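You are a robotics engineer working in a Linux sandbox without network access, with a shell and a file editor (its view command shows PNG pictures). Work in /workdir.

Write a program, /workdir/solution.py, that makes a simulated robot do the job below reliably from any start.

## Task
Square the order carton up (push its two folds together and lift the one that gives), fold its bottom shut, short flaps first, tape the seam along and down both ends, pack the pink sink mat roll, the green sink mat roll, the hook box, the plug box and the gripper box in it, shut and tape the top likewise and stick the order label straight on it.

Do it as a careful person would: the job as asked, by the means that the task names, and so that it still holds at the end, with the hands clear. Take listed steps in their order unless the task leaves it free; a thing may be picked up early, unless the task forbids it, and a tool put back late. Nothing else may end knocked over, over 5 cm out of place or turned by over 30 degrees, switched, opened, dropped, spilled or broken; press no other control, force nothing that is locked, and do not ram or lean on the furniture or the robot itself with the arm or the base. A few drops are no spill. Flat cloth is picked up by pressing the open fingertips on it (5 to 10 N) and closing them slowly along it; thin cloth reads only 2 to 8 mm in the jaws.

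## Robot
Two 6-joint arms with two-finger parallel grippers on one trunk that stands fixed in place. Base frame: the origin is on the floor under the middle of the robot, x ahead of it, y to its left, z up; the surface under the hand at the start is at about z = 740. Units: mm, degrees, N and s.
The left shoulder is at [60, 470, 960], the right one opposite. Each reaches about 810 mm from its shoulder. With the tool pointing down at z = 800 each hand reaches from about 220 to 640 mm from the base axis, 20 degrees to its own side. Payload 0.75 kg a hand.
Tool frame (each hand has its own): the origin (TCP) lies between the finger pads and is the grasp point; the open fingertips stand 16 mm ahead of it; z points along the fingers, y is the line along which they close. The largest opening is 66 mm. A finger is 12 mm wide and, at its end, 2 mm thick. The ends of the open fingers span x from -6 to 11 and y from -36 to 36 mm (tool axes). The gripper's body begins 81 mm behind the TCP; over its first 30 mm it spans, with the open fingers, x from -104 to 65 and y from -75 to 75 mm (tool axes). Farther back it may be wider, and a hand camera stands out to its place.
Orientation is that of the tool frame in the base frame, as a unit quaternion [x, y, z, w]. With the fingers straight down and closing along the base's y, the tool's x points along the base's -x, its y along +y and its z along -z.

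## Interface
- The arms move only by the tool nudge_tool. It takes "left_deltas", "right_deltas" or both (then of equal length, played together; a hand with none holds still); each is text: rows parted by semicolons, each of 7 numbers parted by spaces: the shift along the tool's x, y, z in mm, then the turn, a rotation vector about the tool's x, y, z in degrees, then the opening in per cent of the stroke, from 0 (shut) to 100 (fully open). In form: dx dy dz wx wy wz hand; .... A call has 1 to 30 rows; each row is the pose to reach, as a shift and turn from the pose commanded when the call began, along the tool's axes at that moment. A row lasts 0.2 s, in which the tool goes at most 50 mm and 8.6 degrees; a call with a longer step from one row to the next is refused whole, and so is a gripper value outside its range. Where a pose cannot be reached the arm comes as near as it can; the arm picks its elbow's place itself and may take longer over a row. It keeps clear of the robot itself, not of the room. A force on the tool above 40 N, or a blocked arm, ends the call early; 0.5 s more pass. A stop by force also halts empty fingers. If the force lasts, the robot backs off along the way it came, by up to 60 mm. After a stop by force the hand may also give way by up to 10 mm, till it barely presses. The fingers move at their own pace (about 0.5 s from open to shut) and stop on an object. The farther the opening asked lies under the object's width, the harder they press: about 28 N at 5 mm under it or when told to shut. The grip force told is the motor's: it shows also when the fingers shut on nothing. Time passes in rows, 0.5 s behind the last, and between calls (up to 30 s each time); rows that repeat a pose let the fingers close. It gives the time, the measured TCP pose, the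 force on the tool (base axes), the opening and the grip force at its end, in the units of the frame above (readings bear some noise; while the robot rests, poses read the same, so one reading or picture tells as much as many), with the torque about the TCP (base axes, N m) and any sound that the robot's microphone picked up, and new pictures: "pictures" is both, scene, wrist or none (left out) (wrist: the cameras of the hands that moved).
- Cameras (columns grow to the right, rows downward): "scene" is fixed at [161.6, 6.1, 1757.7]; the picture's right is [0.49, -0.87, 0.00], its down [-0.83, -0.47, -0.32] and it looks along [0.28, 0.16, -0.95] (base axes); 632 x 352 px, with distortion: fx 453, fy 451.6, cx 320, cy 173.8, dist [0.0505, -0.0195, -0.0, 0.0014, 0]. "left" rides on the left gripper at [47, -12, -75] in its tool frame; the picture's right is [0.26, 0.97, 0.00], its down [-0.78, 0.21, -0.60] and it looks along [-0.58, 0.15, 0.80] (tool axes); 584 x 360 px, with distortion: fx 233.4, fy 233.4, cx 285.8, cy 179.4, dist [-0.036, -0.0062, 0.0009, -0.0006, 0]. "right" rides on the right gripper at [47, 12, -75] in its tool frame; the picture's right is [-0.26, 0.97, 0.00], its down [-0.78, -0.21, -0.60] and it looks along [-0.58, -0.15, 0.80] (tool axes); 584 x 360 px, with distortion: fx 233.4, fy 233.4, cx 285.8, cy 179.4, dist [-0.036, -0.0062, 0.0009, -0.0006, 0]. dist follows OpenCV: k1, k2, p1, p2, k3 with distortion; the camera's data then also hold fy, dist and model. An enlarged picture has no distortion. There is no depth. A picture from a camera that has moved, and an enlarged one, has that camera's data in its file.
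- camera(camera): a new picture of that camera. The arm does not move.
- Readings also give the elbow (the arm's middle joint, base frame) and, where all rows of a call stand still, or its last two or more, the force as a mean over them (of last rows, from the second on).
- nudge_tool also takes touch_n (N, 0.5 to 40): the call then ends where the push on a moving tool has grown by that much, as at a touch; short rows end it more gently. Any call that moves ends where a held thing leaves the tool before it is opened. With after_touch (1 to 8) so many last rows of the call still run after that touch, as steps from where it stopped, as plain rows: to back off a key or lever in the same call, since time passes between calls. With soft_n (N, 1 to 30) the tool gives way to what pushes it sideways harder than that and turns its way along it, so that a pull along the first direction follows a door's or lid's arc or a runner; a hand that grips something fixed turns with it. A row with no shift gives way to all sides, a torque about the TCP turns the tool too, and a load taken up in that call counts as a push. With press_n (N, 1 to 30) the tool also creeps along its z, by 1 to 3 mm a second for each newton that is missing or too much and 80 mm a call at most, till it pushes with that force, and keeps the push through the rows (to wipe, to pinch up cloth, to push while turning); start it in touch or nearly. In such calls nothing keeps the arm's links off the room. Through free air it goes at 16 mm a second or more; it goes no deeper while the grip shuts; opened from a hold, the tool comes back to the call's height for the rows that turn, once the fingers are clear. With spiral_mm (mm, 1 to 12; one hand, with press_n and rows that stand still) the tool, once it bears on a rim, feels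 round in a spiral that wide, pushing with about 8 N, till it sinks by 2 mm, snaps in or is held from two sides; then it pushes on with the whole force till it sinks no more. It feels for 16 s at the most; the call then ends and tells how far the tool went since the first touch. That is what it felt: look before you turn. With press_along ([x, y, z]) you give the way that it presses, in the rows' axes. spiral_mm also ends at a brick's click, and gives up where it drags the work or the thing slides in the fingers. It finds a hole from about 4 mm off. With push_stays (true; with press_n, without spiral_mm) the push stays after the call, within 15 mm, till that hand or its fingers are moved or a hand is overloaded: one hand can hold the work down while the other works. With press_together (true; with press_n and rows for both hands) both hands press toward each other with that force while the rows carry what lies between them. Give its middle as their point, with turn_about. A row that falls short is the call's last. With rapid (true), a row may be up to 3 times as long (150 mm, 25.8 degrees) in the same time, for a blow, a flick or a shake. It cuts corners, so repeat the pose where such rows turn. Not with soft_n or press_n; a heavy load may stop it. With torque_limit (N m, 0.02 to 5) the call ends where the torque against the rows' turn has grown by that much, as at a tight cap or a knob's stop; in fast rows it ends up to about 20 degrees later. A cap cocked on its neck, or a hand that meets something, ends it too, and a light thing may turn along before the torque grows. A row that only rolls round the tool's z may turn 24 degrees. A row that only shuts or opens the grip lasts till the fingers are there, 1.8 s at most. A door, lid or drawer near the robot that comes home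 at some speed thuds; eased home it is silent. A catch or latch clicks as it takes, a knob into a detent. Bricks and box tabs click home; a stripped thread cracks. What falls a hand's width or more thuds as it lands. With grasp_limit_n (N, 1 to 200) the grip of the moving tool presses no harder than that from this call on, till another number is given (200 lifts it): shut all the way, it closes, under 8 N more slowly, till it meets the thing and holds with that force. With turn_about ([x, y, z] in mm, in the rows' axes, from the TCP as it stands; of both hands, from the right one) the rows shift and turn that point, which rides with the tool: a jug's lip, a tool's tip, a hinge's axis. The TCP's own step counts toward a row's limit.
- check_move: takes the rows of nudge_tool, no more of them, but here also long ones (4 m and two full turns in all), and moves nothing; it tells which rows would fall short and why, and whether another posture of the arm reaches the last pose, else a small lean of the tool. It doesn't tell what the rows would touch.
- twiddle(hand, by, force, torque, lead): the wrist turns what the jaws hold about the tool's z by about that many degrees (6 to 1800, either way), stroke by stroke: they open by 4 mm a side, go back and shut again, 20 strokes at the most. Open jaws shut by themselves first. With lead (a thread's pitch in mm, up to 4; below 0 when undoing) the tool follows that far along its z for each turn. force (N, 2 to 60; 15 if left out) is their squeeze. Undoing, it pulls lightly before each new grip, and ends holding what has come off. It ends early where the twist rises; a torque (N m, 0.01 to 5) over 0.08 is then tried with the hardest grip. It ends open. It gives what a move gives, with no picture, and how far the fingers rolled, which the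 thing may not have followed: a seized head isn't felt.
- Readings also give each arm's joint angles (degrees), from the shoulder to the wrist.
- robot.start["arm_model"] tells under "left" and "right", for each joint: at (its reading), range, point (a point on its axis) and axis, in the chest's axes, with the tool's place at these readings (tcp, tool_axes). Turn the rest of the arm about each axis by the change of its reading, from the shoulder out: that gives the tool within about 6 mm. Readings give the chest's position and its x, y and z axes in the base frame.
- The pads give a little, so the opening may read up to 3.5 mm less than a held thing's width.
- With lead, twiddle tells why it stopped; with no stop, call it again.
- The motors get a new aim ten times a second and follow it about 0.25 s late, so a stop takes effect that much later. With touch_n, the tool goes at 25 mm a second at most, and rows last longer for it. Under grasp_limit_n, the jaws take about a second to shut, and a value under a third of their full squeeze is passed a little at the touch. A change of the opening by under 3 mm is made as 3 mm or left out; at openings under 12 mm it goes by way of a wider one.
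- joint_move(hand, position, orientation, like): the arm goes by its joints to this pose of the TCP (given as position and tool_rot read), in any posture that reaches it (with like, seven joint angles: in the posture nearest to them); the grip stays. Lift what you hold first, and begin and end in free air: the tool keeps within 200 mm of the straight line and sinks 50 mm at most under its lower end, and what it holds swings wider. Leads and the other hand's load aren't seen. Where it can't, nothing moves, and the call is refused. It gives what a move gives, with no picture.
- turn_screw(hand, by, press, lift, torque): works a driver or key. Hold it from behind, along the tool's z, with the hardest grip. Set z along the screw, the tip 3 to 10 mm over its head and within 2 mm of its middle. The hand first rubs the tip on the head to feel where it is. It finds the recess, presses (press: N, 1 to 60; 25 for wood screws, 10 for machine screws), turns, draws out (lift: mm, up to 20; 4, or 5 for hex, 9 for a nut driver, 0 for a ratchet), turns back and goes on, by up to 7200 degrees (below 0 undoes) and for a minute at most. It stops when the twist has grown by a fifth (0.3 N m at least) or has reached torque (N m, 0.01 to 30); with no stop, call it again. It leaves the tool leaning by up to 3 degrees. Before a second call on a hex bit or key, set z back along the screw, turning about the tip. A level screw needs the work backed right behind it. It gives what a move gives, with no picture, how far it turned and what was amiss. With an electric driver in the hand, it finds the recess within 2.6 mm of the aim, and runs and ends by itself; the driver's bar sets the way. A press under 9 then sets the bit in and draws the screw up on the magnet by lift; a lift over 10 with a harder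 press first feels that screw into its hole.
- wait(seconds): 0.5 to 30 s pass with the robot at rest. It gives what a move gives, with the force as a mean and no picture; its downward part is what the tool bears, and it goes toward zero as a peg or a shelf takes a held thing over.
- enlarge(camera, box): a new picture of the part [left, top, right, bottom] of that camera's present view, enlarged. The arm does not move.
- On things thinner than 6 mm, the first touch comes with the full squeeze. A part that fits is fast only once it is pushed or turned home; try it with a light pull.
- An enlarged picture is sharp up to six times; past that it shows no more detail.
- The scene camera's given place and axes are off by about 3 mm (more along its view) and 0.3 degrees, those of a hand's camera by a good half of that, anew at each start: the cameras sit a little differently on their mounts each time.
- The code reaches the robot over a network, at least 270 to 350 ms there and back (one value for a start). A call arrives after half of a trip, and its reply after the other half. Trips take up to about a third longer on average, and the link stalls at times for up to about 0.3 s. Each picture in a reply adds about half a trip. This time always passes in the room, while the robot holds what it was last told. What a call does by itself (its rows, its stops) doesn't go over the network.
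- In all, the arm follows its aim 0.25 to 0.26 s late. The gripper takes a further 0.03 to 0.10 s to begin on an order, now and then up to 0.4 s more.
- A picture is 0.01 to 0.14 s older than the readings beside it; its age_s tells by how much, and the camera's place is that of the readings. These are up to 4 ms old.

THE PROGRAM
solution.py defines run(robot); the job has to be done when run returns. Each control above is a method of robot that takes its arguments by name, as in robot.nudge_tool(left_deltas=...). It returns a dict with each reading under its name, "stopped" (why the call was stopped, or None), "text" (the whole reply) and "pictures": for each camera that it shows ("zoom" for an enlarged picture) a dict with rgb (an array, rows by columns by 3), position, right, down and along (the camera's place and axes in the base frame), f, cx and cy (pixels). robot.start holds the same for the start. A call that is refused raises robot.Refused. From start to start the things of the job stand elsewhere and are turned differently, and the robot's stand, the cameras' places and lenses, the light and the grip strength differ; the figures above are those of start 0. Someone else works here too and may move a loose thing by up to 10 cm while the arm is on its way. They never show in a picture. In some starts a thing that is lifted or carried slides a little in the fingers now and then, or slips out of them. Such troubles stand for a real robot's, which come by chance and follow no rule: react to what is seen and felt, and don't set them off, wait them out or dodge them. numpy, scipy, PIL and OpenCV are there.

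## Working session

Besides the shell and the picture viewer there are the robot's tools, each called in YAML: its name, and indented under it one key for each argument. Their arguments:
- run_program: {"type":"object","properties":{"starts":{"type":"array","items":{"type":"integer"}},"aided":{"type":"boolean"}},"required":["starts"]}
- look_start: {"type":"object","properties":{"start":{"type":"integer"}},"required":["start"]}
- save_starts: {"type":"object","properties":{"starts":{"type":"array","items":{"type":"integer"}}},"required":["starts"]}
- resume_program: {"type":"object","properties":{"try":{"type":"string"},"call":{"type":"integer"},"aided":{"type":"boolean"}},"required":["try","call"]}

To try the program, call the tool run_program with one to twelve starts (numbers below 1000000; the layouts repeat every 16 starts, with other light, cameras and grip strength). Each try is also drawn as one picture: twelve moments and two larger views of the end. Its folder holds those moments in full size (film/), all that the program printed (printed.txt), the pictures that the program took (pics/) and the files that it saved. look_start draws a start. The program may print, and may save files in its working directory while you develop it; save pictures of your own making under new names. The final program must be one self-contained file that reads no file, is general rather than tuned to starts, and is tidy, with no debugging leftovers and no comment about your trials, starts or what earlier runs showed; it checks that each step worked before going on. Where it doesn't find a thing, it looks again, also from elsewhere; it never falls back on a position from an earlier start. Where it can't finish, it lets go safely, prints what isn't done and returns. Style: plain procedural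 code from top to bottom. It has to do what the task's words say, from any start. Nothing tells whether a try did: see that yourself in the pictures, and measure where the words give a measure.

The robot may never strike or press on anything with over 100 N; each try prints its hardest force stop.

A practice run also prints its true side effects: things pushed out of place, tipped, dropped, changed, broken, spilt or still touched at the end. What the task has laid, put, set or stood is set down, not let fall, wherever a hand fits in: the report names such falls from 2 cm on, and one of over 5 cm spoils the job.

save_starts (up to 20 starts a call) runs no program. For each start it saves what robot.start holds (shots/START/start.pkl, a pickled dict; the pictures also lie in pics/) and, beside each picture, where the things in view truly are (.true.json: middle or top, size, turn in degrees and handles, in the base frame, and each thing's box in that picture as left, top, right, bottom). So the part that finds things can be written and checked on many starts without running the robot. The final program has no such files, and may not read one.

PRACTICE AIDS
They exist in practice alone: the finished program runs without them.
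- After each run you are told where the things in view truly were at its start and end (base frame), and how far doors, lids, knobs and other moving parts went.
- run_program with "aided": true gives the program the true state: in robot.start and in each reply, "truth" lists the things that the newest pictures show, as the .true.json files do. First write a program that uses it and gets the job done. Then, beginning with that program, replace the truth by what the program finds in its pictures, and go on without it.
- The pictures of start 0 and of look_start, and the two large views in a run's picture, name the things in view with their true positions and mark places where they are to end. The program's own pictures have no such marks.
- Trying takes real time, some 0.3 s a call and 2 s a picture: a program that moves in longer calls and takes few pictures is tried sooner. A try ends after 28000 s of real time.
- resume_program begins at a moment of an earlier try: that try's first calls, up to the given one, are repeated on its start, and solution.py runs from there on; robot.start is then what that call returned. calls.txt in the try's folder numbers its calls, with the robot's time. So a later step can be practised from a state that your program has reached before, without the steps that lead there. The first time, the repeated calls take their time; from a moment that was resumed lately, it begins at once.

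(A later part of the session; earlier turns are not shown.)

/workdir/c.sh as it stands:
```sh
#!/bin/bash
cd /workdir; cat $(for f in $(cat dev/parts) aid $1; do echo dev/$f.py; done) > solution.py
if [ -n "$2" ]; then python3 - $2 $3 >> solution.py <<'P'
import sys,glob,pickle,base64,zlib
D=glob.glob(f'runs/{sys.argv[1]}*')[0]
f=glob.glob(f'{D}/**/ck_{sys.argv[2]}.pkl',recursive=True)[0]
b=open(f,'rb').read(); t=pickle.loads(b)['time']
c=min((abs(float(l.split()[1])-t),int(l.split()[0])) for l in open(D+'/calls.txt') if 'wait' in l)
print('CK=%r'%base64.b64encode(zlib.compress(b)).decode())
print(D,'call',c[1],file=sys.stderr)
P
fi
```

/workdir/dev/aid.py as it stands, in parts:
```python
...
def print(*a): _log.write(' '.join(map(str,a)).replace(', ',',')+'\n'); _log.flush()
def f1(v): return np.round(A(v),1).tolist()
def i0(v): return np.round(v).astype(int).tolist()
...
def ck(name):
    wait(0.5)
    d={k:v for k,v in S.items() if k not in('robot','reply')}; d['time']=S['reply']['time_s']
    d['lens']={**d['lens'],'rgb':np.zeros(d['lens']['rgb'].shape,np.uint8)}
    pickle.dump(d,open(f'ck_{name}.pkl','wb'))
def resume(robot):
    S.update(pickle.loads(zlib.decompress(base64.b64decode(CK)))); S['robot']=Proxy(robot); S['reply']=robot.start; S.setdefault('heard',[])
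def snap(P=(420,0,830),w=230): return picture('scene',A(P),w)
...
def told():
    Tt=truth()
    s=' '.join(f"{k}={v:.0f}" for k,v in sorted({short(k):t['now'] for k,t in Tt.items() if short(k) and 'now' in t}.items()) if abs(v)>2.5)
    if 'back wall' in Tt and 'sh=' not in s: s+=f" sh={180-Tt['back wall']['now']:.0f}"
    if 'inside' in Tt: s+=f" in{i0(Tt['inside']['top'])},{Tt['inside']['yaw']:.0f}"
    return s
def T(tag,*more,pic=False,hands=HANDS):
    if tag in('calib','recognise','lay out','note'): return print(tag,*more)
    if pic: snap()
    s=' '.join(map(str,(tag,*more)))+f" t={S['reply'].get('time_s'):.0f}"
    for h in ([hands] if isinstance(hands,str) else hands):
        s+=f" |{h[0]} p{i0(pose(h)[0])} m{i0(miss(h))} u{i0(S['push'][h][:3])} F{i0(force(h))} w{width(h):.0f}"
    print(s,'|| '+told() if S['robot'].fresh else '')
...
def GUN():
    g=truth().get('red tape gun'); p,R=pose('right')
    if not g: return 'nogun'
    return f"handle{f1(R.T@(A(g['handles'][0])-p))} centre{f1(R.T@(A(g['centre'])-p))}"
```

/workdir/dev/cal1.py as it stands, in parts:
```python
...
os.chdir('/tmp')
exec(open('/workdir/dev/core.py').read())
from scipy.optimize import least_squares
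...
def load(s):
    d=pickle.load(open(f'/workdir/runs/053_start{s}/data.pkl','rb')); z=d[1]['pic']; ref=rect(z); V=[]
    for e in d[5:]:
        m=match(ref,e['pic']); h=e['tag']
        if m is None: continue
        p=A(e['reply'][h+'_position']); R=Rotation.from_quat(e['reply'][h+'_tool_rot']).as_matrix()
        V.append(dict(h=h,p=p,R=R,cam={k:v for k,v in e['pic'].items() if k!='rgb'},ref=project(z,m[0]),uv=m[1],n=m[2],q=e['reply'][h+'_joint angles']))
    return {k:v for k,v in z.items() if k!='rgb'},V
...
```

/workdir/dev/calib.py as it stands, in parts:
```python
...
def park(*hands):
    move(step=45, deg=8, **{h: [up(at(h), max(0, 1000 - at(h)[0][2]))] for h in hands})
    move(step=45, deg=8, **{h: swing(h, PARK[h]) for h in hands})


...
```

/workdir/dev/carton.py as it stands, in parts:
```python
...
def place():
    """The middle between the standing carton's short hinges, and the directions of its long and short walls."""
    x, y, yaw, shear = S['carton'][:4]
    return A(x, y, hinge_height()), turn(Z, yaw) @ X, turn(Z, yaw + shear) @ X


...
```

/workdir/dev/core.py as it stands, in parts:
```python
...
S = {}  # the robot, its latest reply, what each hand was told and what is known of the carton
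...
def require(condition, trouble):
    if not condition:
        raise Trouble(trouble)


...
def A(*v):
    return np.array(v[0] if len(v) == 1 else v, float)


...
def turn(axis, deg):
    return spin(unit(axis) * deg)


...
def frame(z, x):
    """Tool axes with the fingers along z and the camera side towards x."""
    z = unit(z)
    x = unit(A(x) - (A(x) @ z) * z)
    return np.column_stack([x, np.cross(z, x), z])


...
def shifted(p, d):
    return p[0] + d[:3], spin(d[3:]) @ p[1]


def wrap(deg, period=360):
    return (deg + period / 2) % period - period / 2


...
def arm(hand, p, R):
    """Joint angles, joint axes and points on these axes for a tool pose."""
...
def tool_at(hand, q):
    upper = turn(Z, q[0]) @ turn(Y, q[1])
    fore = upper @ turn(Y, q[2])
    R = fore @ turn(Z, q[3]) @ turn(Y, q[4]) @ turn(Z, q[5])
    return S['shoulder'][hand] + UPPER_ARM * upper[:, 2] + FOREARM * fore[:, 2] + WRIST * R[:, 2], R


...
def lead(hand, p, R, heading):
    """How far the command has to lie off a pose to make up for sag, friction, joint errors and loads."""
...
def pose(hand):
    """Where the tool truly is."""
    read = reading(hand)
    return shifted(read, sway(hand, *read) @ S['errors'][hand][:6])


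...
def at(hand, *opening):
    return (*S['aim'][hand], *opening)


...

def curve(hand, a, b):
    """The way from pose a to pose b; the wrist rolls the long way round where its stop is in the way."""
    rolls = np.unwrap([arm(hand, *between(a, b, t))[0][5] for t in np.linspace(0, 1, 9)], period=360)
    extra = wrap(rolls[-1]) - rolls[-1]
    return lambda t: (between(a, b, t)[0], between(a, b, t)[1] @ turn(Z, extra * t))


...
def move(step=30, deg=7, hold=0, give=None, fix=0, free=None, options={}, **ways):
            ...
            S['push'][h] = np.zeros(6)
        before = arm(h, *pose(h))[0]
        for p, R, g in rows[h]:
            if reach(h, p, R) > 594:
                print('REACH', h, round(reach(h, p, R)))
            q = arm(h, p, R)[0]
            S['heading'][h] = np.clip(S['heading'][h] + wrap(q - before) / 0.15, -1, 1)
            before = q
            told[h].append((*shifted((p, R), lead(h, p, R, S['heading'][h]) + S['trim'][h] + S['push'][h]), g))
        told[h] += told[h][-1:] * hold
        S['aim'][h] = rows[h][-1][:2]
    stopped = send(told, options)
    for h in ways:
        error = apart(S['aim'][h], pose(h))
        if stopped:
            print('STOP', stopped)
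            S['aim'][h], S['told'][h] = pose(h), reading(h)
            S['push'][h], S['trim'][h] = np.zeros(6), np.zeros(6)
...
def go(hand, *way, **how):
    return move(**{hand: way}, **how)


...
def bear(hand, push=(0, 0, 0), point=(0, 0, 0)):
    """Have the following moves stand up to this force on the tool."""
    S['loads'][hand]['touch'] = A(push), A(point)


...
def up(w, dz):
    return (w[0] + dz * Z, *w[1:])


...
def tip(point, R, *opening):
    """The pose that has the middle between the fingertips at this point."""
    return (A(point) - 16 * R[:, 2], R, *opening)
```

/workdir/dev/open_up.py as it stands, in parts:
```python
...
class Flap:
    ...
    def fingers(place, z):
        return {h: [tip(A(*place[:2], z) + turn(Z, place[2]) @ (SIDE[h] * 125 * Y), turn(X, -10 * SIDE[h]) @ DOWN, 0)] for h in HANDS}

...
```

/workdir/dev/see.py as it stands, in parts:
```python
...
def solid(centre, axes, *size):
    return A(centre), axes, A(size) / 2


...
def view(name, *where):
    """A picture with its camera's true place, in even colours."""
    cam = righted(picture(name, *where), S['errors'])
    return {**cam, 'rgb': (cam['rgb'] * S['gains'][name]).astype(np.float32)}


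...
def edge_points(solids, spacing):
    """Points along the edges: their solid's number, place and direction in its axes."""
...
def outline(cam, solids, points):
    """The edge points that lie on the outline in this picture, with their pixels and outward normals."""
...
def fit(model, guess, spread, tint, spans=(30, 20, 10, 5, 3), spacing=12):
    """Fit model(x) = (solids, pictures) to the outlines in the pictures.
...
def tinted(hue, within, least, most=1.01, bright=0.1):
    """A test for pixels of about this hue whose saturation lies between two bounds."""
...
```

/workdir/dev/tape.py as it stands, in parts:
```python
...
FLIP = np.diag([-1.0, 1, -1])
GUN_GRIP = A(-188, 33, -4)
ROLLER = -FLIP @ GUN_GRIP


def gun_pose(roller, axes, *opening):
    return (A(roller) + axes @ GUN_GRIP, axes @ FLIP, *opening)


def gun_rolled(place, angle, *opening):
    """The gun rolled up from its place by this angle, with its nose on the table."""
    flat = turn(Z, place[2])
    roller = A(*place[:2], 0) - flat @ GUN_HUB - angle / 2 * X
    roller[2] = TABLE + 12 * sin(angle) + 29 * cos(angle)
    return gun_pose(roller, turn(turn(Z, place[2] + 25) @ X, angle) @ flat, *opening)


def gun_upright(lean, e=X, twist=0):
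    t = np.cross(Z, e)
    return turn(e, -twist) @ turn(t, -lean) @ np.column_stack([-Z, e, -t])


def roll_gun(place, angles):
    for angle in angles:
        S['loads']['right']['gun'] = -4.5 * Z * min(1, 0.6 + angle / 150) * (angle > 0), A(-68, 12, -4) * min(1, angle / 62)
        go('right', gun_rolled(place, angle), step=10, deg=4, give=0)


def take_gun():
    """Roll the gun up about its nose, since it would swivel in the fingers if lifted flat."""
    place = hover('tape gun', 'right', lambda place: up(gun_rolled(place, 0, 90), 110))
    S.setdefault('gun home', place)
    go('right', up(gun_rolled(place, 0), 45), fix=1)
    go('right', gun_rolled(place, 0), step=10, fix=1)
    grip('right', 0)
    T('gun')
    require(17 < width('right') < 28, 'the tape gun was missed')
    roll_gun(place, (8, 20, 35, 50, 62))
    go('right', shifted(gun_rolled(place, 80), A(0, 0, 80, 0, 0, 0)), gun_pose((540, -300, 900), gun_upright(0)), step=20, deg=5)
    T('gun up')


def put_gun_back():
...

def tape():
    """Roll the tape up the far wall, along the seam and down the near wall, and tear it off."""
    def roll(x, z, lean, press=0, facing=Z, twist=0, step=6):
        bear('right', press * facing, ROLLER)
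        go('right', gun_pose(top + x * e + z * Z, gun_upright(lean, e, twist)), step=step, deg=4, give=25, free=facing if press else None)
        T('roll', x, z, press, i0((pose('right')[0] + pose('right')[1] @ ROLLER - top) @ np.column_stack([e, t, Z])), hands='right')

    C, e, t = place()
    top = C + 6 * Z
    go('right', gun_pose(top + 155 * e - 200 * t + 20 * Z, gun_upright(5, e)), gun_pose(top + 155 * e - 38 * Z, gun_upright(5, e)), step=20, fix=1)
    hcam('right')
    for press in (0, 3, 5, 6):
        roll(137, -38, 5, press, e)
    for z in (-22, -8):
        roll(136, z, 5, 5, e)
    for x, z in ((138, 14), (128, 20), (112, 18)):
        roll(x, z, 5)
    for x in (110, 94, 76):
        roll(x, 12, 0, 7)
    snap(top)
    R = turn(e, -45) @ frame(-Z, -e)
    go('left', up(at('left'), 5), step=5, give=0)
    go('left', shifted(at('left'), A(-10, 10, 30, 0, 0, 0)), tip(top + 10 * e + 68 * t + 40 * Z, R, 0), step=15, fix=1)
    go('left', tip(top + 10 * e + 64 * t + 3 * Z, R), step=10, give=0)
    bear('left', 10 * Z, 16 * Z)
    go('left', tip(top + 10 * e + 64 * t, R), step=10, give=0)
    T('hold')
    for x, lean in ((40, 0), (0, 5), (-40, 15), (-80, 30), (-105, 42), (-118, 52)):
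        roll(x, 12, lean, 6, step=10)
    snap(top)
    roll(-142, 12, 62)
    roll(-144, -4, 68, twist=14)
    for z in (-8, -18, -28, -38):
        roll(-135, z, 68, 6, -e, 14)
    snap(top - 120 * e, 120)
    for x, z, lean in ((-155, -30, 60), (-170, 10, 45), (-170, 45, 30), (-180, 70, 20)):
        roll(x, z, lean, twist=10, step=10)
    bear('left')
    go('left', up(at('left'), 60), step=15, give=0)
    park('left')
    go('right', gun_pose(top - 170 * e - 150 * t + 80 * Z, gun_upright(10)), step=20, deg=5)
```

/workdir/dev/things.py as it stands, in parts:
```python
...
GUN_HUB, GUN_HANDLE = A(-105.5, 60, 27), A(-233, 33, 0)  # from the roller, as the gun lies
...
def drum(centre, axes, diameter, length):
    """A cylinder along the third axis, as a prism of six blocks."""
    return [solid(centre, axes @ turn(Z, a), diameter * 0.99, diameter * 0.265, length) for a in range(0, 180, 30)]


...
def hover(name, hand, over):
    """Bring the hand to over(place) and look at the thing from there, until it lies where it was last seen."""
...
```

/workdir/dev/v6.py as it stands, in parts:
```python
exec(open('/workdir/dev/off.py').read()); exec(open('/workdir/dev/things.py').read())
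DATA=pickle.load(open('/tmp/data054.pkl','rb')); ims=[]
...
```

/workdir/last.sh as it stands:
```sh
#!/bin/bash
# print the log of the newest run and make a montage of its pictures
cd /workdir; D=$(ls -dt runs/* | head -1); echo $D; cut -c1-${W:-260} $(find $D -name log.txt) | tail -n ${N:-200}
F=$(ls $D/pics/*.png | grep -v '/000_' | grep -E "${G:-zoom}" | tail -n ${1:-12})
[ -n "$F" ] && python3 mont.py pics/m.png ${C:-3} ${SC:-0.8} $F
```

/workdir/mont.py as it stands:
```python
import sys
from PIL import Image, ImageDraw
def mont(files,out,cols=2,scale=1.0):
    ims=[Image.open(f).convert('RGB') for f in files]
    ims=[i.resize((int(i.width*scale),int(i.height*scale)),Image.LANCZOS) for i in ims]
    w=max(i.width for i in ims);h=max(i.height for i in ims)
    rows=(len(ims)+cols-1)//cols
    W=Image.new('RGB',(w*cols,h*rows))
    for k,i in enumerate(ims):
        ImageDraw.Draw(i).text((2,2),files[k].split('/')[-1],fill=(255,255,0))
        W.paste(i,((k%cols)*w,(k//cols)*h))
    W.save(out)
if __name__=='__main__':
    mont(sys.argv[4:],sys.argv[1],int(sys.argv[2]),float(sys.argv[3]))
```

resume_program:
  try: "060_start1"
  call: 204
  aided: true

```text
start 1: the program ran to its end; ended at 434 s after 6 calls; force stops 0; side effects: order carton back bottom is still touched; order carton front bottom is still touched; order gun is still touched; picture: runs/061_start1/film.png
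truly, at the start (base frame, mm): sink mat roll middle [464.0, 300.0, 760.0], turned -169.0 degrees; order carton inside top [351.0, 92.0, 828.0], turned -93.0 degrees; sink mat roll middle [426.0, 419.0, 760.0], turned 2.0 degrees; hook box middle [350.0, -241.0, 757.0], turned -23.0 degrees; plug box middle [447.0, -239.0, 757.0], turned -1.0 degrees; gripper box middle [533.0, -231.0, 755.0], turned 5.0 degrees; order label middle [645.0, 316.0, 815.0], turned -77.0 degrees; order carton back bottom flap middle [294.0, -75.0, 752.0], turned to 0.0 degrees (shut 90.0, open 0.0); order carton back wall middle [388.0, -80.0, 752.0], turned to 178.0 degrees (shut 90.0, open 0.0); order carton back top flap middle [482.0, -84.0, 752.0], turned to 0.0 degrees (shut 90.0, open 0.0); order carton left bottom flap middle [308.0, 129.0, 749.0], turned to 0.0 degrees (shut 90.0, open 0.0); order carton front bottom flap middle [302.0, 94.0, 742.0], turned to 0.0 degrees (shut 90.0, open 0.0); order carton left wall middle [397.0, 125.0, 749.0], turned to 2.0 degrees (shut 90.0, open 0.0); order carton front top flap middle [490.0, 86.0, 742.0], turned to 0.0 degrees (shut 90.0, open 0.0); order carton left top flap middle [487.0, 121.0, 749.0], turned to 0.0 degrees (shut 90.0, open 0.0); red tape gun middle [454.0, -369.0, 769.0], turned -5.0 degrees
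truly, at the end (base frame, mm): order carton middle [405.0, 73.0, 876.0], turned 176.0 degrees; sink mat roll middle [464.0, 300.0, 760.0], turned -169.0 degrees; order carton inside top [398.0, -14.0, 921.0], turned 176.0 degrees; sink mat roll middle [426.0, 419.0, 760.0], turned 2.0 degrees; hook box middle [350.0, -241.0, 757.0], turned -23.0 degrees; plug box middle [446.0, -254.0, 757.0], turned -9.0 degrees; gripper box middle [533.0, -231.0, 755.0], turned 5.0 degrees; order label middle [645.0, 316.0, 815.0], turned -77.0 degrees; order carton back bottom flap middle [395.0, -57.0, 927.0], turned to 90.2 degrees (shut 90.0, open 0.0); order carton front bottom flap middle [401.0, 30.0, 927.0], turned to 90.3 degrees (shut 90.0, open 0.0); order carton left bottom flap middle [477.0, -20.0, 923.0], turned to 90.0 degrees (shut 90.0, open 0.0); red tape gun middle [574.0, -30.0, 1108.0], turned 40.0 degrees; order carton right bottom flap middle [320.0, -8.0, 923.0], turned to 90.0 degrees (shut 90.0, open 0.0); order carton back wall middle [392.0, -100.0, 876.0], turned to 90.0 degrees (shut 90.0, open 0.0); order carton left wall middle [520.0, -23.0, 876.0], turned to 90.0 degrees (shut 90.0, open 0.0); order carton right wall middle [277.0, -4.0, 876.0], turned to 90.0 degrees (shut 90.0, open 0.0)
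truly, parts that move: order carton back bottom flap turns from 90 (shut) to 0 (open) degrees: 0 at the start, 0 to 90.2 on the way, 90.2 at the end; order carton back wall turns from 90 (shut) to 0 (open) degrees: 178 at the start, 90 to 178 on the way, 90 at the end; order carton back top flap turns from 90 (shut) to 0 (open) degrees: 0 at the start, -1.2 to 0 on the way, -1.2 at the end; order carton left bottom flap turns from 90 (shut) to 0 (open) degrees: 0 at the start, 0 to 90 on the way, 90 at the end; order carton front bottom flap turns from 90 (shut) to 0 (open) degrees: 0 at the start, 0 to 90.3 on the way, 90.3 at the end; order carton left wall turns from 90 (shut) to 0 (open) degrees: 2 at the start, 2 to 90 on the way, 90 at the end; order carton front top flap turns from 90 (shut) to 0 (open) degrees: 0 at the start, 0 to 0 on the way, 0 at the end; order carton left top flap turns from 90 (shut) to 0 (open) degrees: 0 at the start, 0 to 0 on the way, 0 at the end
```

```bash
cd /workdir; G='zoom|right|left' W=450 C=2 SC=1.2 ./last.sh 12 2>&1 | grep -v -E '^STOP|^left_'; grep -h 'handle' runs/043*/log.txt | head -3; grep -h handle runs/04[0-5]*/log.txt | cut -c1-200 | sed -n '1p;8p;20p;40p'
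```

```text
runs/061_start1
handle[43.3,-0.1,-9.1] centre[-50.9,16.1,-1.3] {'name': 'red tape gun','centre': [584.0,-302.0,1047.0],'size': [307.0,125.0,58.0],'yaw': 93.0,'tilt': 94,'foot_top_z': [892.0,1203.0],'handles': [[567.0,-310.0,1141.0]]}
handle[43.2,-1.8,-8.1] centre[-49.7,14.1,-0.8]
handle[43.2,-1.8,-8.1] centre[-49.7,14.1,-0.8]
    roller(read) [524, -25, 884] rot [0.0, -0.1, 1.0] Tq [-0.08, -0.79, -0.13] handle [42.9, 0.2, -6.4] centre [-50.6, 19.1, -0.1] []
    roller(read) [522, -22, 904] rot [0.7, -0.2, 0.6] Tq [0.09, -0.71, -0.1] handle [42.5, -0.5, -6.2] centre [-50.2, 18.7, -0.0] []
    roller(read) [522, -23, 924] rot [0.1, 0.0, 0.4] Tq [0.09, -0.51, 0.0] handle [42.4, -0.2, -6.7] centre [-50.5, 19.7, 0.3] []
    roller(read) [524, -329, 867] rot [0.4, 0.1, -0.5] Tq [-0.03, 0.0, 0.07] handle [45.2, 0.9, -5.5] centre [-48.0, 17.1, 0.3] []
    roller(read) [509, -35, 915] rot [-1.7, -2.3, -1.4] Tq [-0.14, -0.95, 0.06] handle [39.3, -3.7, -7.9] centre [-51.1, 22.0, 0.6] []
    roller(read) [523, -23, 952] rot [-0.2, 0.2, -1.3] Tq [-0.11, 0.1, 0.1] handle [42.5, 0.0, -6.3] centre [-51.1, 18.1, -0.5] []
    roller(read) [265, -42, 941] rot [-1.2, -0.4, -1.9] Tq [-0.16, 0.34, 0.02] handle [43.9, -0.1, -9.4] centre [-49.8, 17.2, -3.7] []
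```

View /workdir/pics/m.png

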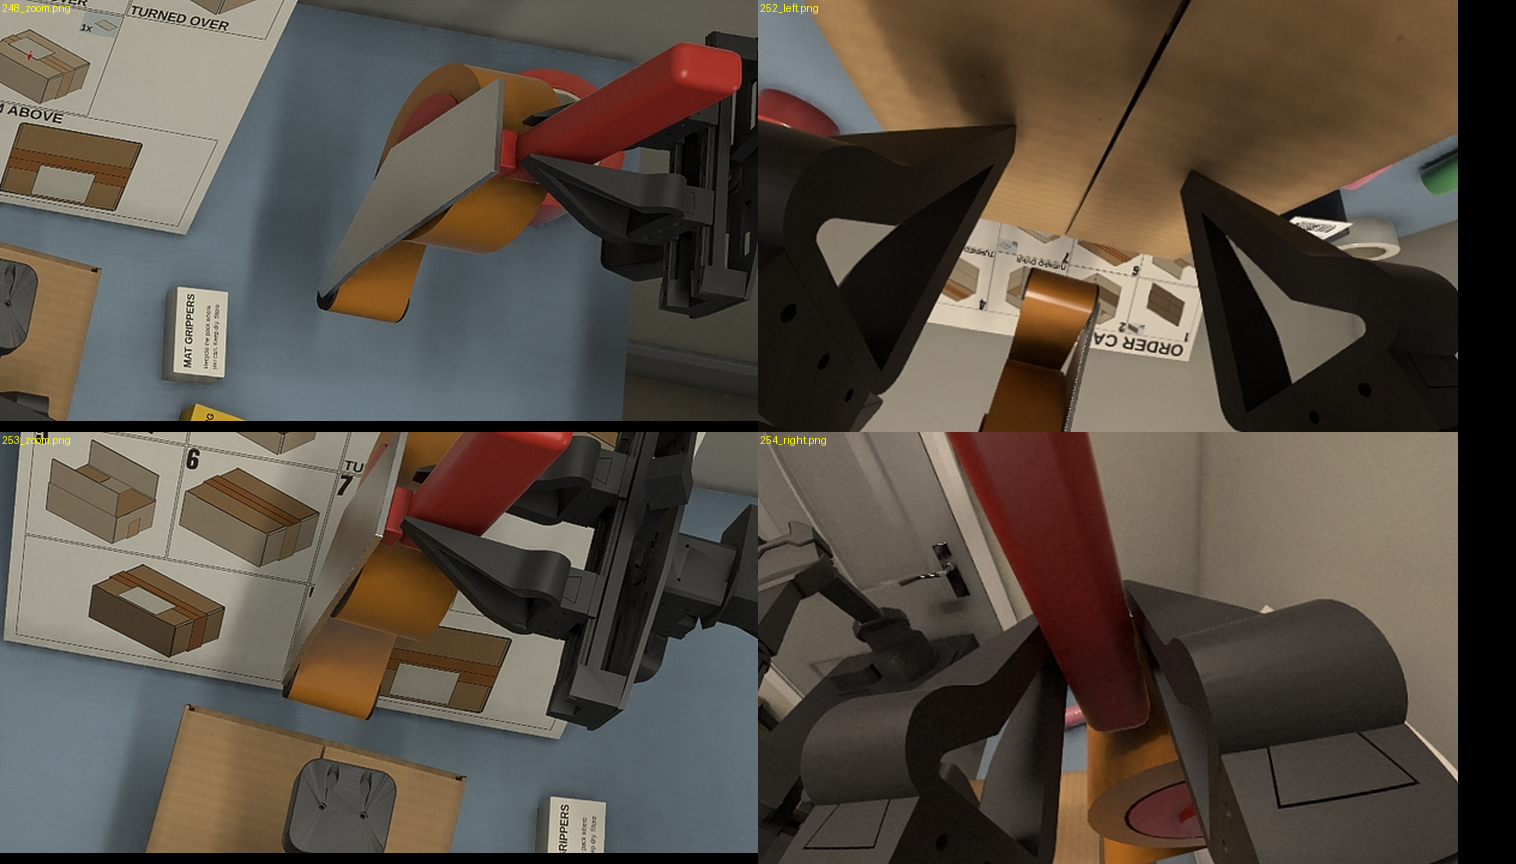

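```bash
cd /workdir; cat dev/off.py; python3 - <<'E'
s=open('dev/tape.py').read()
s=s.replace('''ROLLER = -FLIP @ GUN_GRIP


def gun_pose(roller, axes, *opening):
    return (A(roller) + axes @ GUN_GRIP, axes @ FLIP, *opening)
''','''ROLLER = -FLIP @ GUN_GRIP
TAPE = tinted(30, 12, 0.74)


def gun_in_hand(seat):
    """The gun's roller and axes in the tool frame, when it has slid and swivelled in the fingers by this much."""
    swivel = turn(Y, seat[3])
    return seat[:3] + swivel @ ROLLER, swivel @ FLIP


def gun_pose(roller, axes, *opening):
    offset, held = gun_in_hand(S['seat'])
    R = axes @ held.T
    return (A(roller) - R @ offset, R, *opening)


def tape_solids(seat, p, R):
    offset, held = gun_in_hand(seat)
    roller, axes = p + R @ offset, R @ held
    return (drum(roller, axes, 25, 48) + drum(roller + axes @ (GUN_HUB * A(1, 1, 0)), axes, 108, 48)
            + [solid(roller + axes @ A(-55, 5, 0), axes @ turn(Z, -9), 110, 15, 48)])


def see_gun():
    """Measure how the gun sits in the fingers."""
    p, R = pose('right')
    cam = view('scene', p + R @ ROLLER + 50 * Z, 120)
    seat, ((found, shown),) = fit(lambda x: (tape_solids(x, p, R), [cam]), S['seat'], (3, 3, 3, 6), TAPE, spacing=5)
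    T('note', 'seat', f1(seat), found, shown, GUN())
    require(found > max(15, 0.4 * shown), 'the tape gun does not sit in the fingers')
    S['seat'] = seat
''')
s=s.replace("    place = hover('tape gun'","    S['seat'] = np.zeros(4)\n    place = hover('tape gun'")
open('dev/tape.py','w').write(s)
E
cat > dev/v7.py <<'E'
exec(open('/workdir/dev/off.py').read()); exec(open('/workdir/dev/things.py').read()); exec(open('/workdir/dev/tape.py').read())
import glob
cams,(p,R),tr=pickle.load(open(glob.glob('/workdir/runs/061*/**/gun.pkl',recursive=True)[0],'rb'))
ims=[]
for cam in cams:
    seat,f=fit(lambda x:(tape_solids(x,p,R),[cam]),np.zeros(4),(3,3,3,6),TAPE,spacing=5); print(seat.round(1),f,gun_in_hand(seat)[0].round(1))
    im=np.clip(cam['rgb'],0,255).astype(np.uint8).copy(); m=TAPE(cam['rgb']); im[~m]=im[~m]//2+100
    so=tape_solids(seat,p,R); k,px,n=outline(cam,so,edge_points(so,5))
    for q in px: cv2.circle(im,tuple(q.round().astype(int)),1,(0,0,255),-1)
    ims.append(cv2.resize(im,(640,360)))
cv2.imwrite('/workdir/pics/m.png',np.hstack(ims)[...,::-1])
E
python3 dev/v7.py
```

```text
import pickle,sys,os,glob,json,time
os.chdir('/tmp')
for f in ('core','see','carton'): exec(compile(open(f'/workdir/dev/{f}.py').read(),f,'exec'))
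np.set_printoptions(precision=2,suppress=True,linewidth=200)
S['shoulder']={h:A(60,470*SIDE[h],960) for h in HANDS}
S['errors']={'scene':np.zeros(6),'left':np.zeros(12),'right':np.zeros(12)}
def fake(**p):
    r=S.setdefault('reply',{})
    for h,v in p.items(): r.update({h+'_position':v[0],h+'_tool_rot':Rotation.from_matrix(v[1]).as_quat(),h+'_gripper_width':66})
def draw(cam,solids,sc=1,col=(0,255,0),im=None):
    if im is None: im=cv2.resize(cam['rgb'],None,fx=sc,fy=sc,interpolation=cv2.INTER_CUBIC)
    for u in outline(cam,solids,edge_points(solids,8))[1]: cv2.circle(im,tuple(int(v) for v in ((u+.5)*sc-.5)*16),12,col,-1,cv2.LINE_AA,4)
    return im
def show(ims,cols=3,name='m'):
    H=max(i.shape[0] for i in ims); W=max(i.shape[1] for i in ims); out=np.zeros((H*-(-len(ims)//cols),W*cols,3),np.uint8)
    for k,i in enumerate(ims): out[k//cols*H:k//cols*H+i.shape[0],k%cols*W:k%cols*W+i.shape[1]]=i
    cv2.imwrite(f'/workdir/pics/{name}.png',out[...,::-1])
[-2.7 -0.8  0.8  3.6] [[ 49. 124.]] [-190.6  -33.8    8.5]
[-0.8 -2.7  0.1  3.7] [[32. 92.]] [-188.7  -35.7    8.1]
```

View /workdir/pics/m.png

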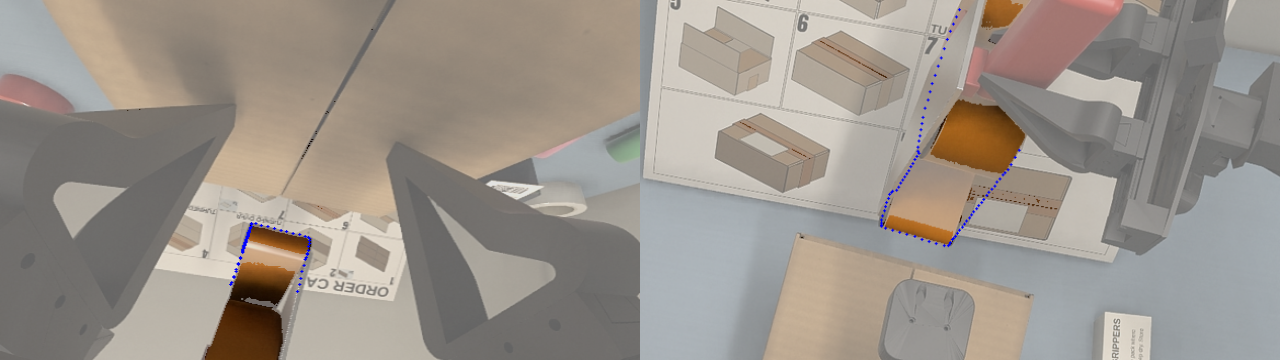

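```bash
cd /workdir; python3 - <<'E'
s=open('dev/tape.py').read()
s=s.replace("TAPE = tinted(30, 12, 0.74)","TAPE = tinted(29, 11, 0.42)")
s=s.replace("""    return (drum(roller, axes, 25, 48) + drum(roller + axes @ (GUN_HUB * A(1, 1, 0)), axes, 108, 48)
            + [solid(roller + axes @ A(-55, 5, 0), axes @ turn(Z, -9), 110, 15, 48)])
""","""    return drum(roller, axes, 25, 48) + [solid(roller + axes @ A(-22, -3, 0), axes @ turn(Z, -12), 44, 8, 48)]
""")
s=s.replace("""    cam = view('scene', p + R @ ROLLER + 50 * Z, 120)
""","""    cam = view('scene', p + R @ ROLLER, 90)
""").replace("spacing=5)","spans=(50, 30, 15, 8, 4), spacing=5)")
a=s.index("def tape():")
s=s[:a]+'''def tape():
    """Roll the tape up the far wall, along the seam and down the near wall, and tear it off."""
    def roll(x, z, lean, press=0, facing=Z, twist=0, step=6):
        """Tells whether tape was heard to come off the roll."""
        S['heard'].clear()
        bear('right', press * facing, ROLLER)
        go('right', gun_pose(top + x * e + z * Z, gun_upright(lean, e, twist)), step=step, deg=4, give=25, free=facing if press else None)
        T('roll', x, z, press, i0((pose('right')[0] + pose('right')[1] @ gun_in_hand(S['seat'])[0] - top) @ np.column_stack([e, t, Z])), hands='right')
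        return 'rip' in S['heard']

    C, e, t = place()
    top = C + 6 * Z
    go('right', gun_pose(A(525, C[1] - 165, 900), gun_upright(0, e)), step=20, fix=1)
    see_gun()
    go('right', gun_pose(top + 155 * e - 130 * t + 10 * Z, gun_upright(5, e)), gun_pose(top + 155 * e - 38 * Z, gun_upright(5, e)), step=20, fix=2)
    roll(140, -38, 5)
    for press in (3, 4, 5, 6):
        if roll(137, -38, 5, press, e):
            break
    for z in (-22, -8):
        roll(136, z, 5, press, e)
    for x, z in ((140, 0), (138, 14), (128, 20), (112, 18)):
        roll(x, z, 5)
    for x in (110, 94, 76):
        roll(x, 12, 0, 7)
    snap(top)
    R = turn(e, -45) @ frame(-Z, -e)
    go('left', up(at('left'), 5), step=5, give=0)
    go('left', shifted(at('left'), A(-10, 10, 30, 0, 0, 0)), tip(top + 10 * e + 68 * t + 40 * Z, R, 0), step=15, fix=1)
    go('left', tip(top + 10 * e + 64 * t + 3 * Z, R), step=10, give=0)
    bear('left', 10 * Z, 16 * Z)
    go('left', tip(top + 10 * e + 64 * t, R), step=10, give=0)
    T('hold')
    for x, lean in ((40, 0), (0, 5), (-40, 15), (-80, 30), (-105, 42), (-118, 52)):
        roll(x, 12, lean, 6, step=10)
    snap(top)
    roll(-142, 12, 60, twist=6)
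    roll(-144, -4, 66, twist=14)
    for z in (-8, -18, -28, -38):
        roll(-135, z, 66, 6, -e, 14)
    snap(top - 120 * e, 120)
    for x, z, lean in ((-150, -30, 62), (-170, 10, 45), (-170, 45, 30), (-180, 70, 20)):
        roll(x, z, lean, twist=14, step=10)
    bear('left')
    go('left', up(at('left'), 60), step=15, give=0)
    park('left')
    go('right', gun_pose(top - 170 * e - 150 * t + 80 * Z, gun_upright(10)), step=20, deg=5)
'''
open('dev/tape.py','w').write(s)
s=open('dev/core.py').read()
s=s.replace('''def curve(hand''','''def reachable(hand, p, R, near):
    """The pose itself, or one close to it if the arm would be stretched or a joint at its stop; `near` are joint angles close by."""
    q = near + wrap(arm(hand, p, R)[0] - near)
    q[3] = np.clip(q[3], -172, 172)
    return tool_at(hand, np.clip(q, (-172, -101, 12, -172, 0, -172), (172, 68, 175, 172, 124, 172)))


def curve(hand''')
s=s.replace("""            told[h].append((*shifted((p, R), lead(h, p, R, S['heading'][h]) + S['trim'][h] + S['push'][h]), g))
""","""            command = shifted((p, R), lead(h, p, R, S['heading'][h]) + S['trim'][h] + S['push'][h])
            told[h].append((*reachable(h, *command, q), g))
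""").replace("    q[3] = np.clip(q[3], -172, 172)\n","")
open('dev/core.py','w').write(s)
E
cat > dev/e35.py <<'E'
def run(robot):
    resume(robot); S['seat']=np.zeros(4)
    tape(); snap(); ck('j'); put_gun_back(); snap(A(400,0,900),160); ck('k')
E
./c.sh e35 060 i
```

```text
runs/060_start1 call 204
```

resume_program:
  try: "060_start1"
  call: 204
  aided: true

```text
start 1: the program ran to its end; ended at 535 s after 64 calls; force stops 0; side effects: none; picture: runs/062_start1/film.png
truly, at the start (base frame, mm): sink mat roll middle [464.0, 300.0, 760.0], turned -169.0 degrees; order carton inside top [351.0, 92.0, 828.0], turned -93.0 degrees; sink mat roll middle [426.0, 419.0, 760.0], turned 2.0 degrees; hook box middle [350.0, -241.0, 757.0], turned -23.0 degrees; plug box middle [447.0, -239.0, 757.0], turned -1.0 degrees; gripper box middle [533.0, -231.0, 755.0], turned 5.0 degrees; order label middle [645.0, 316.0, 815.0], turned -77.0 degrees; order carton back bottom flap middle [294.0, -75.0, 752.0], turned to 0.0 degrees (shut 90.0, open 0.0); order carton back wall middle [388.0, -80.0, 752.0], turned to 178.0 degrees (shut 90.0, open 0.0); order carton back top flap middle [482.0, -84.0, 752.0], turned to 0.0 degrees (shut 90.0, open 0.0); order carton left bottom flap middle [308.0, 129.0, 749.0], turned to 0.0 degrees (shut 90.0, open 0.0); order carton front bottom flap middle [302.0, 94.0, 742.0], turned to 0.0 degrees (shut 90.0, open 0.0); order carton left wall middle [397.0, 125.0, 749.0], turned to 2.0 degrees (shut 90.0, open 0.0); order carton front top flap middle [490.0, 86.0, 742.0], turned to 0.0 degrees (shut 90.0, open 0.0); order carton left top flap middle [487.0, 121.0, 749.0], turned to 0.0 degrees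 (shut 90.0, open 0.0); red tape gun middle [454.0, -369.0, 769.0], turned -5.0 degrees
truly, at the end (base frame, mm): order carton middle [420.0, 66.0, 876.0], turned 179.0 degrees; sink mat roll middle [464.0, 300.0, 760.0], turned -169.0 degrees; order carton inside top [419.0, -21.0, 921.0], turned 179.0 degrees; sink mat roll middle [426.0, 419.0, 760.0], turned 2.0 degrees; hook box middle [350.0, -241.0, 757.0], turned -23.0 degrees; plug box middle [446.0, -254.0, 757.0], turned -9.0 degrees; gripper box middle [533.0, -231.0, 755.0], turned 5.0 degrees; order label middle [645.0, 316.0, 815.0], turned -77.0 degrees; door lever middle [139.0, 672.0, 1021.0], turned to -0.0 degrees (shut 0.0, open 40.0); stock tape roll middle [430.0, 530.0, 764.0], turned -90.0 degrees; red tape gun middle [489.0, -336.0, 769.0], turned -7.0 degrees
truly, parts that move: order carton back bottom flap turns from 90 (shut) to 0 (open) degrees: 0 at the start, 0 to 90.3 on the way, 90.2 at the end; order carton back wall turns from 90 (shut) to 0 (open) degrees: 178 at the start, 90 to 178 on the way, 90 at the end; order carton back top flap turns from 90 (shut) to 0 (open) degrees: 0 at the start, 0 to 0.4 on the way, 0.4 at the end; order carton left bottom flap turns from 90 (shut) to 0 (open) degrees: 0 at the start, 0 to 90 on the way, 90 at the end; order carton front bottom flap turns from 90 (shut) to 0 (open) degrees: 0 at the start, 0 to 90.3 on the way, 90.3 at the end; order carton left wall turns from 90 (shut) to 0 (open) degrees: 2 at the start, 2 to 90 on the way, 90 at the end; order carton front top flap turns from 90 (shut) to 0 (open) degrees: 0 at the start, -0.1 to 0 on the way, -0.1 at the end; order carton left top flap turns from 90 (shut) to 0 (open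) degrees: 0 at the start, 0 to 0 on the way, 0 at the end
```

```bash
cd /workdir; G='zoom|right' W=130 C=3 SC=0.7 ./last.sh 6 2>&1 | grep -v -E '^STOP|^left_'
```

```text
runs/062_start1
note seat [-0.8,-2.0,0.1,1.5] 26.0 57.0 handle[42.8,-0.9,-8.9] centre[-50.0,15.8,-0.7]
roll 140 -38 0 [138,-1,-49] t=436 |r p[559,-26,1071] m[1,0,-11] u[-1,0,11] F[12,6,-6] w22 || BB=90 FB=90 LB=90 RB=90 sh=90 in[398,
roll 137 -38 3 [131,3,-36] t=437 |r p[552,-23,1084] m[-3,2,2] u[-1,-2,9] F[14,4,-5] w22 || BB=90 FB=90 LB=90 RB=90 sh=90 in[398,-1
roll 137 -38 4 [127,1,-39] t=438 |r p[551,-23,1080] m[-4,2,-2] u[-1,-4,11] F[12,5,-4] w22 || BB=90 FB=90 LB=90 RB=90 sh=90 in[398,
roll 137 -38 5 [127,2,-39] t=439 |r p[550,-23,1080] m[-5,3,-2] u[-1,-6,13] F[4,0,-6] w22 || BB=90 FB=90 LB=90 RB=90 sh=90 in[398,-
roll 137 -38 6 [124,4,-40] t=440 |r p[547,-20,1080] m[-7,5,-3] u[-2,-11,16] F[13,4,-5] w22 || BB=90 FB=90 LB=90 RB=90 sh=90 in[398
   >> heard: rip
roll 136 -22 6 [115,0,-16] t=441 |r p[540,-23,1104] m[-14,2,5] u[-2,-12,11] F[7,1,-7] w23 || BB=90 FB=90 LB=90 RB=90 sh=90 in[398,
   >> heard: rip
roll 136 -8 6 [114,-1,-7] t=443 |r p[540,-24,1112] m[-14,1,0] u[-2,-12,11] F[6,0,-9] w23 || BB=90 FB=90 LB=90 RB=90 sh=90 in[398,-
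roll 140 0 0 [151,-18,5] t=444 |r p[560,-44,1126] m[3,-18,6] u[-5,6,5] F[-5,-4,-6] w22 || BB=90 FB=90 LB=90 RB=90 sh=90 in[398,-14
roll 138 14 0 [133,7,22] t=446 |r p[549,-19,1143] m[-7,6,8] u[2,0,-3] F[-3,-1,-6] w22 || BB=90 FB=90 LB=90 RB=90 sh=90 in[398,-14,
roll 128 20 0 [132,-3,6] t=447 |r p[552,-27,1126] m[6,-2,-14] u[-4,2,11] F[12,5,-2] w22 || BB=90 FB=90 LB=90 RB=90 sh=90 in[398,-1
roll 112 18 0 [109,0,18] t=448 |r p[527,-22,1138] m[-2,2,0] u[-2,1,11] F[10,6,-3] w22 || BB=90 FB=90 LB=90 RB=90 sh=90 in[398,-13,
roll 110 12 7 [111,1,17] t=450 |r p[543,-25,1135] m[-1,0,6] u[0,1,11] F[-6,-2,2] w22 || BB=90 FB=90 LB=90 RB=90 sh=90 in[398,-13,9
   >> heard: rip
roll 94 12 7 [99,-2,17] t=451 |r p[533,-26,1135] m[5,-3,5] u[-5,4,11] F[8,3,5] w22 || BB=90 FB=90 LB=90 RB=90 sh=90 in[398,-13,921
   >> heard: rip
roll 76 12 7 [75,1,17] t=453 |r p[509,-21,1135] m[-1,1,5] u[-4,3,11] F[8,4,4] w22 || BB=90 FB=90 LB=90 RB=90 sh=90 in[398,-13,921]
hold t=460 |l p[413,55,941] m[-3,-2,1] u[0,0,0] F[-4,4,11] w0 |r p[508,-21,1135] m[-2,1,5] u[-4,3,11] F[5,3,3] w22 || BB=90 FB=90 
   >> heard: rip
roll 40 12 6 [41,1,17] t=462 |r p[475,-19,1135] m[1,0,5] u[-5,3,11] F[6,3,4] w22 || BB=90 FB=90 LB=90 RB=90 sh=90 in[398,-17,921],
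   >> heard: rip,rip
roll 0 12 6 [-3,0,16] t=464 |r p[416,-16,1137] m[-2,-1,4] u[-3,4,11] F[6,3,3] w22 || BB=90 FB=90 LB=90 RB=90 sh=90 in[398,-17,921]
   >> heard: rip
roll -40 12 6 [-44,-1,16] t=467 |r p[343,-9,1137] m[-2,0,5] u[-1,4,11] F[5,3,2] w22 || BB=90 FB=90 LB=90 RB=90 sh=90 in[398,-17,92
   >> heard: rip
roll -80 12 6 [-81,1,15] t=469 |r p[256,0,1125] m[1,2,3] u[-2,3,11] F[4,5,2] w22 || BB=90 FB=90 LB=90 RB=90 sh=90 in[397,-17,921],
   >> heard: rip,rip
roll -105 12 6 [-106,-2,12] t=472 |r p[195,1,1105] m[0,-1,1] u[-2,4,11] F[4,4,2] w22 || BB=90 FB=90 LB=90 RB=90 sh=90 in[397,-17,9
roll -118 12 6 [-118,1,8] t=474 |r p[158,6,1083] m[2,0,-2] u[-4,4,11] F[1,0,6] w22 || BB=90 FB=90 LB=90 RB=90 sh=90 in[397,-17,921
roll -142 12 0 [-140,14,33] t=477 |r p[102,27,1068] m[-12,5,3] u[8,-1,8] F[0,-6,-4] w22 || BB=90 FB=90 LB=90 RB=90 sh=90 in[397,-1
   >> right hand out of reach,approached as far as the arm can: row 3 (row 3: joint 4 at its end (1 is at the shoulder); short by 
roll -144 -4 0 [-138,1,5] t=478 |r p[115,26,1053] m[15,-10,24] u[-7,9,-16] F[1,-5,-4] w22 || BB=90 FB=90 LB=90 RB=90 sh=90 in[397,
roll -135 -8 6 [-127,18,9] t=480 |r p[113,41,1039] m[3,5,13] u[-6,3,-24] F[-9,-4,2] w22 || BB=90 FB=90 LB=90 RB=90 sh=90 in[398,-1
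roll -135 -18 6 [-131,23,1] t=481 |r p[110,40,1032] m[1,4,17] u[-4,-1,-25] F[-11,3,10] w22 || BB=90 FB=90 LB=90 RB=90 sh=90 in[399
roll -135 -28 6 [-129,20,-15] t=482 |r p[113,39,1019] m[4,3,13] u[-3,-3,-25] F[-10,3,7] w23 || BB=90 FB=90 LB=90 RB=90 sh=90 in[40
roll -135 -38 6 [-118,12,-30] t=484 |r p[125,35,1005] m[16,0,9] u[-2,-2,-25] F[-7,2,6] w24 || BB=90 FB=90 LB=90 RB=90 sh=90 in[419
roll -150 -30 0 [-144,-1,-52] t=486 |r p[117,31,1005] m[15,-8,-9] u[-17,5,-16] F[0,1,-8] w23 || BB=90 FB=90 LB=90 RB=90 sh=90 in[4
roll -170 10 0 [-177,7,14] t=489 |r p[106,38,1091] m[-19,-9,0] u[2,14,-15] F[0,1,-8] w23 || BB=90 FB=90 LB=90 RB=90 sh=90 in[419,-
roll -170 45 0 [-168,5,42] t=491 |r p[168,45,1147] m[-2,-3,-2] u[4,17,-13] F[0,0,-7] w23 || BB=90 FB=90 LB=90 RB=90 sh=90 in[419,-
   >> heard: snap
roll -180 70 0 [-175,6,74] t=493 |r p[192,45,1188] m[0,-4,6] u[4,18,-17] F[-2,-5,-7] w23 || BB=90 FB=90 LB=90 RB=90 sh=90 in[419,-
MISS right [-6. 21.  0. -5.  2. -4.] [ 4.  3. -3.] time_s: 502.5
MISS right [-36. -27.  23.  -3.   1.  -3.] [ 3. -2. -5.] time_s: 513.5
MISS right [-33. -31.  17.  -3.   1.  -2.] [ 5. -1. -4.] time_s: 515.2
MISS right [-29. -24.  16.  -1.   1.  -1.] [ 6. -2. -5.] time_s: 516.2
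gun down t=525 |l p[246,457,1110] m[-4,7,-10] u[0,0,0] F[2,0,1] w66 |r p[430,-346,762] m[26,34,-4] u[0,0,0] F[-8,-4,15] w22 || BB=
MISS right [-13. -10.   9.   0.  -2.   1.] [-1.  1. -2.] time_s: 530.5
MISS right [-10.  20.  34.   0.   1.   0.] [ 4. -0.  2.] time_s: 533.0
```

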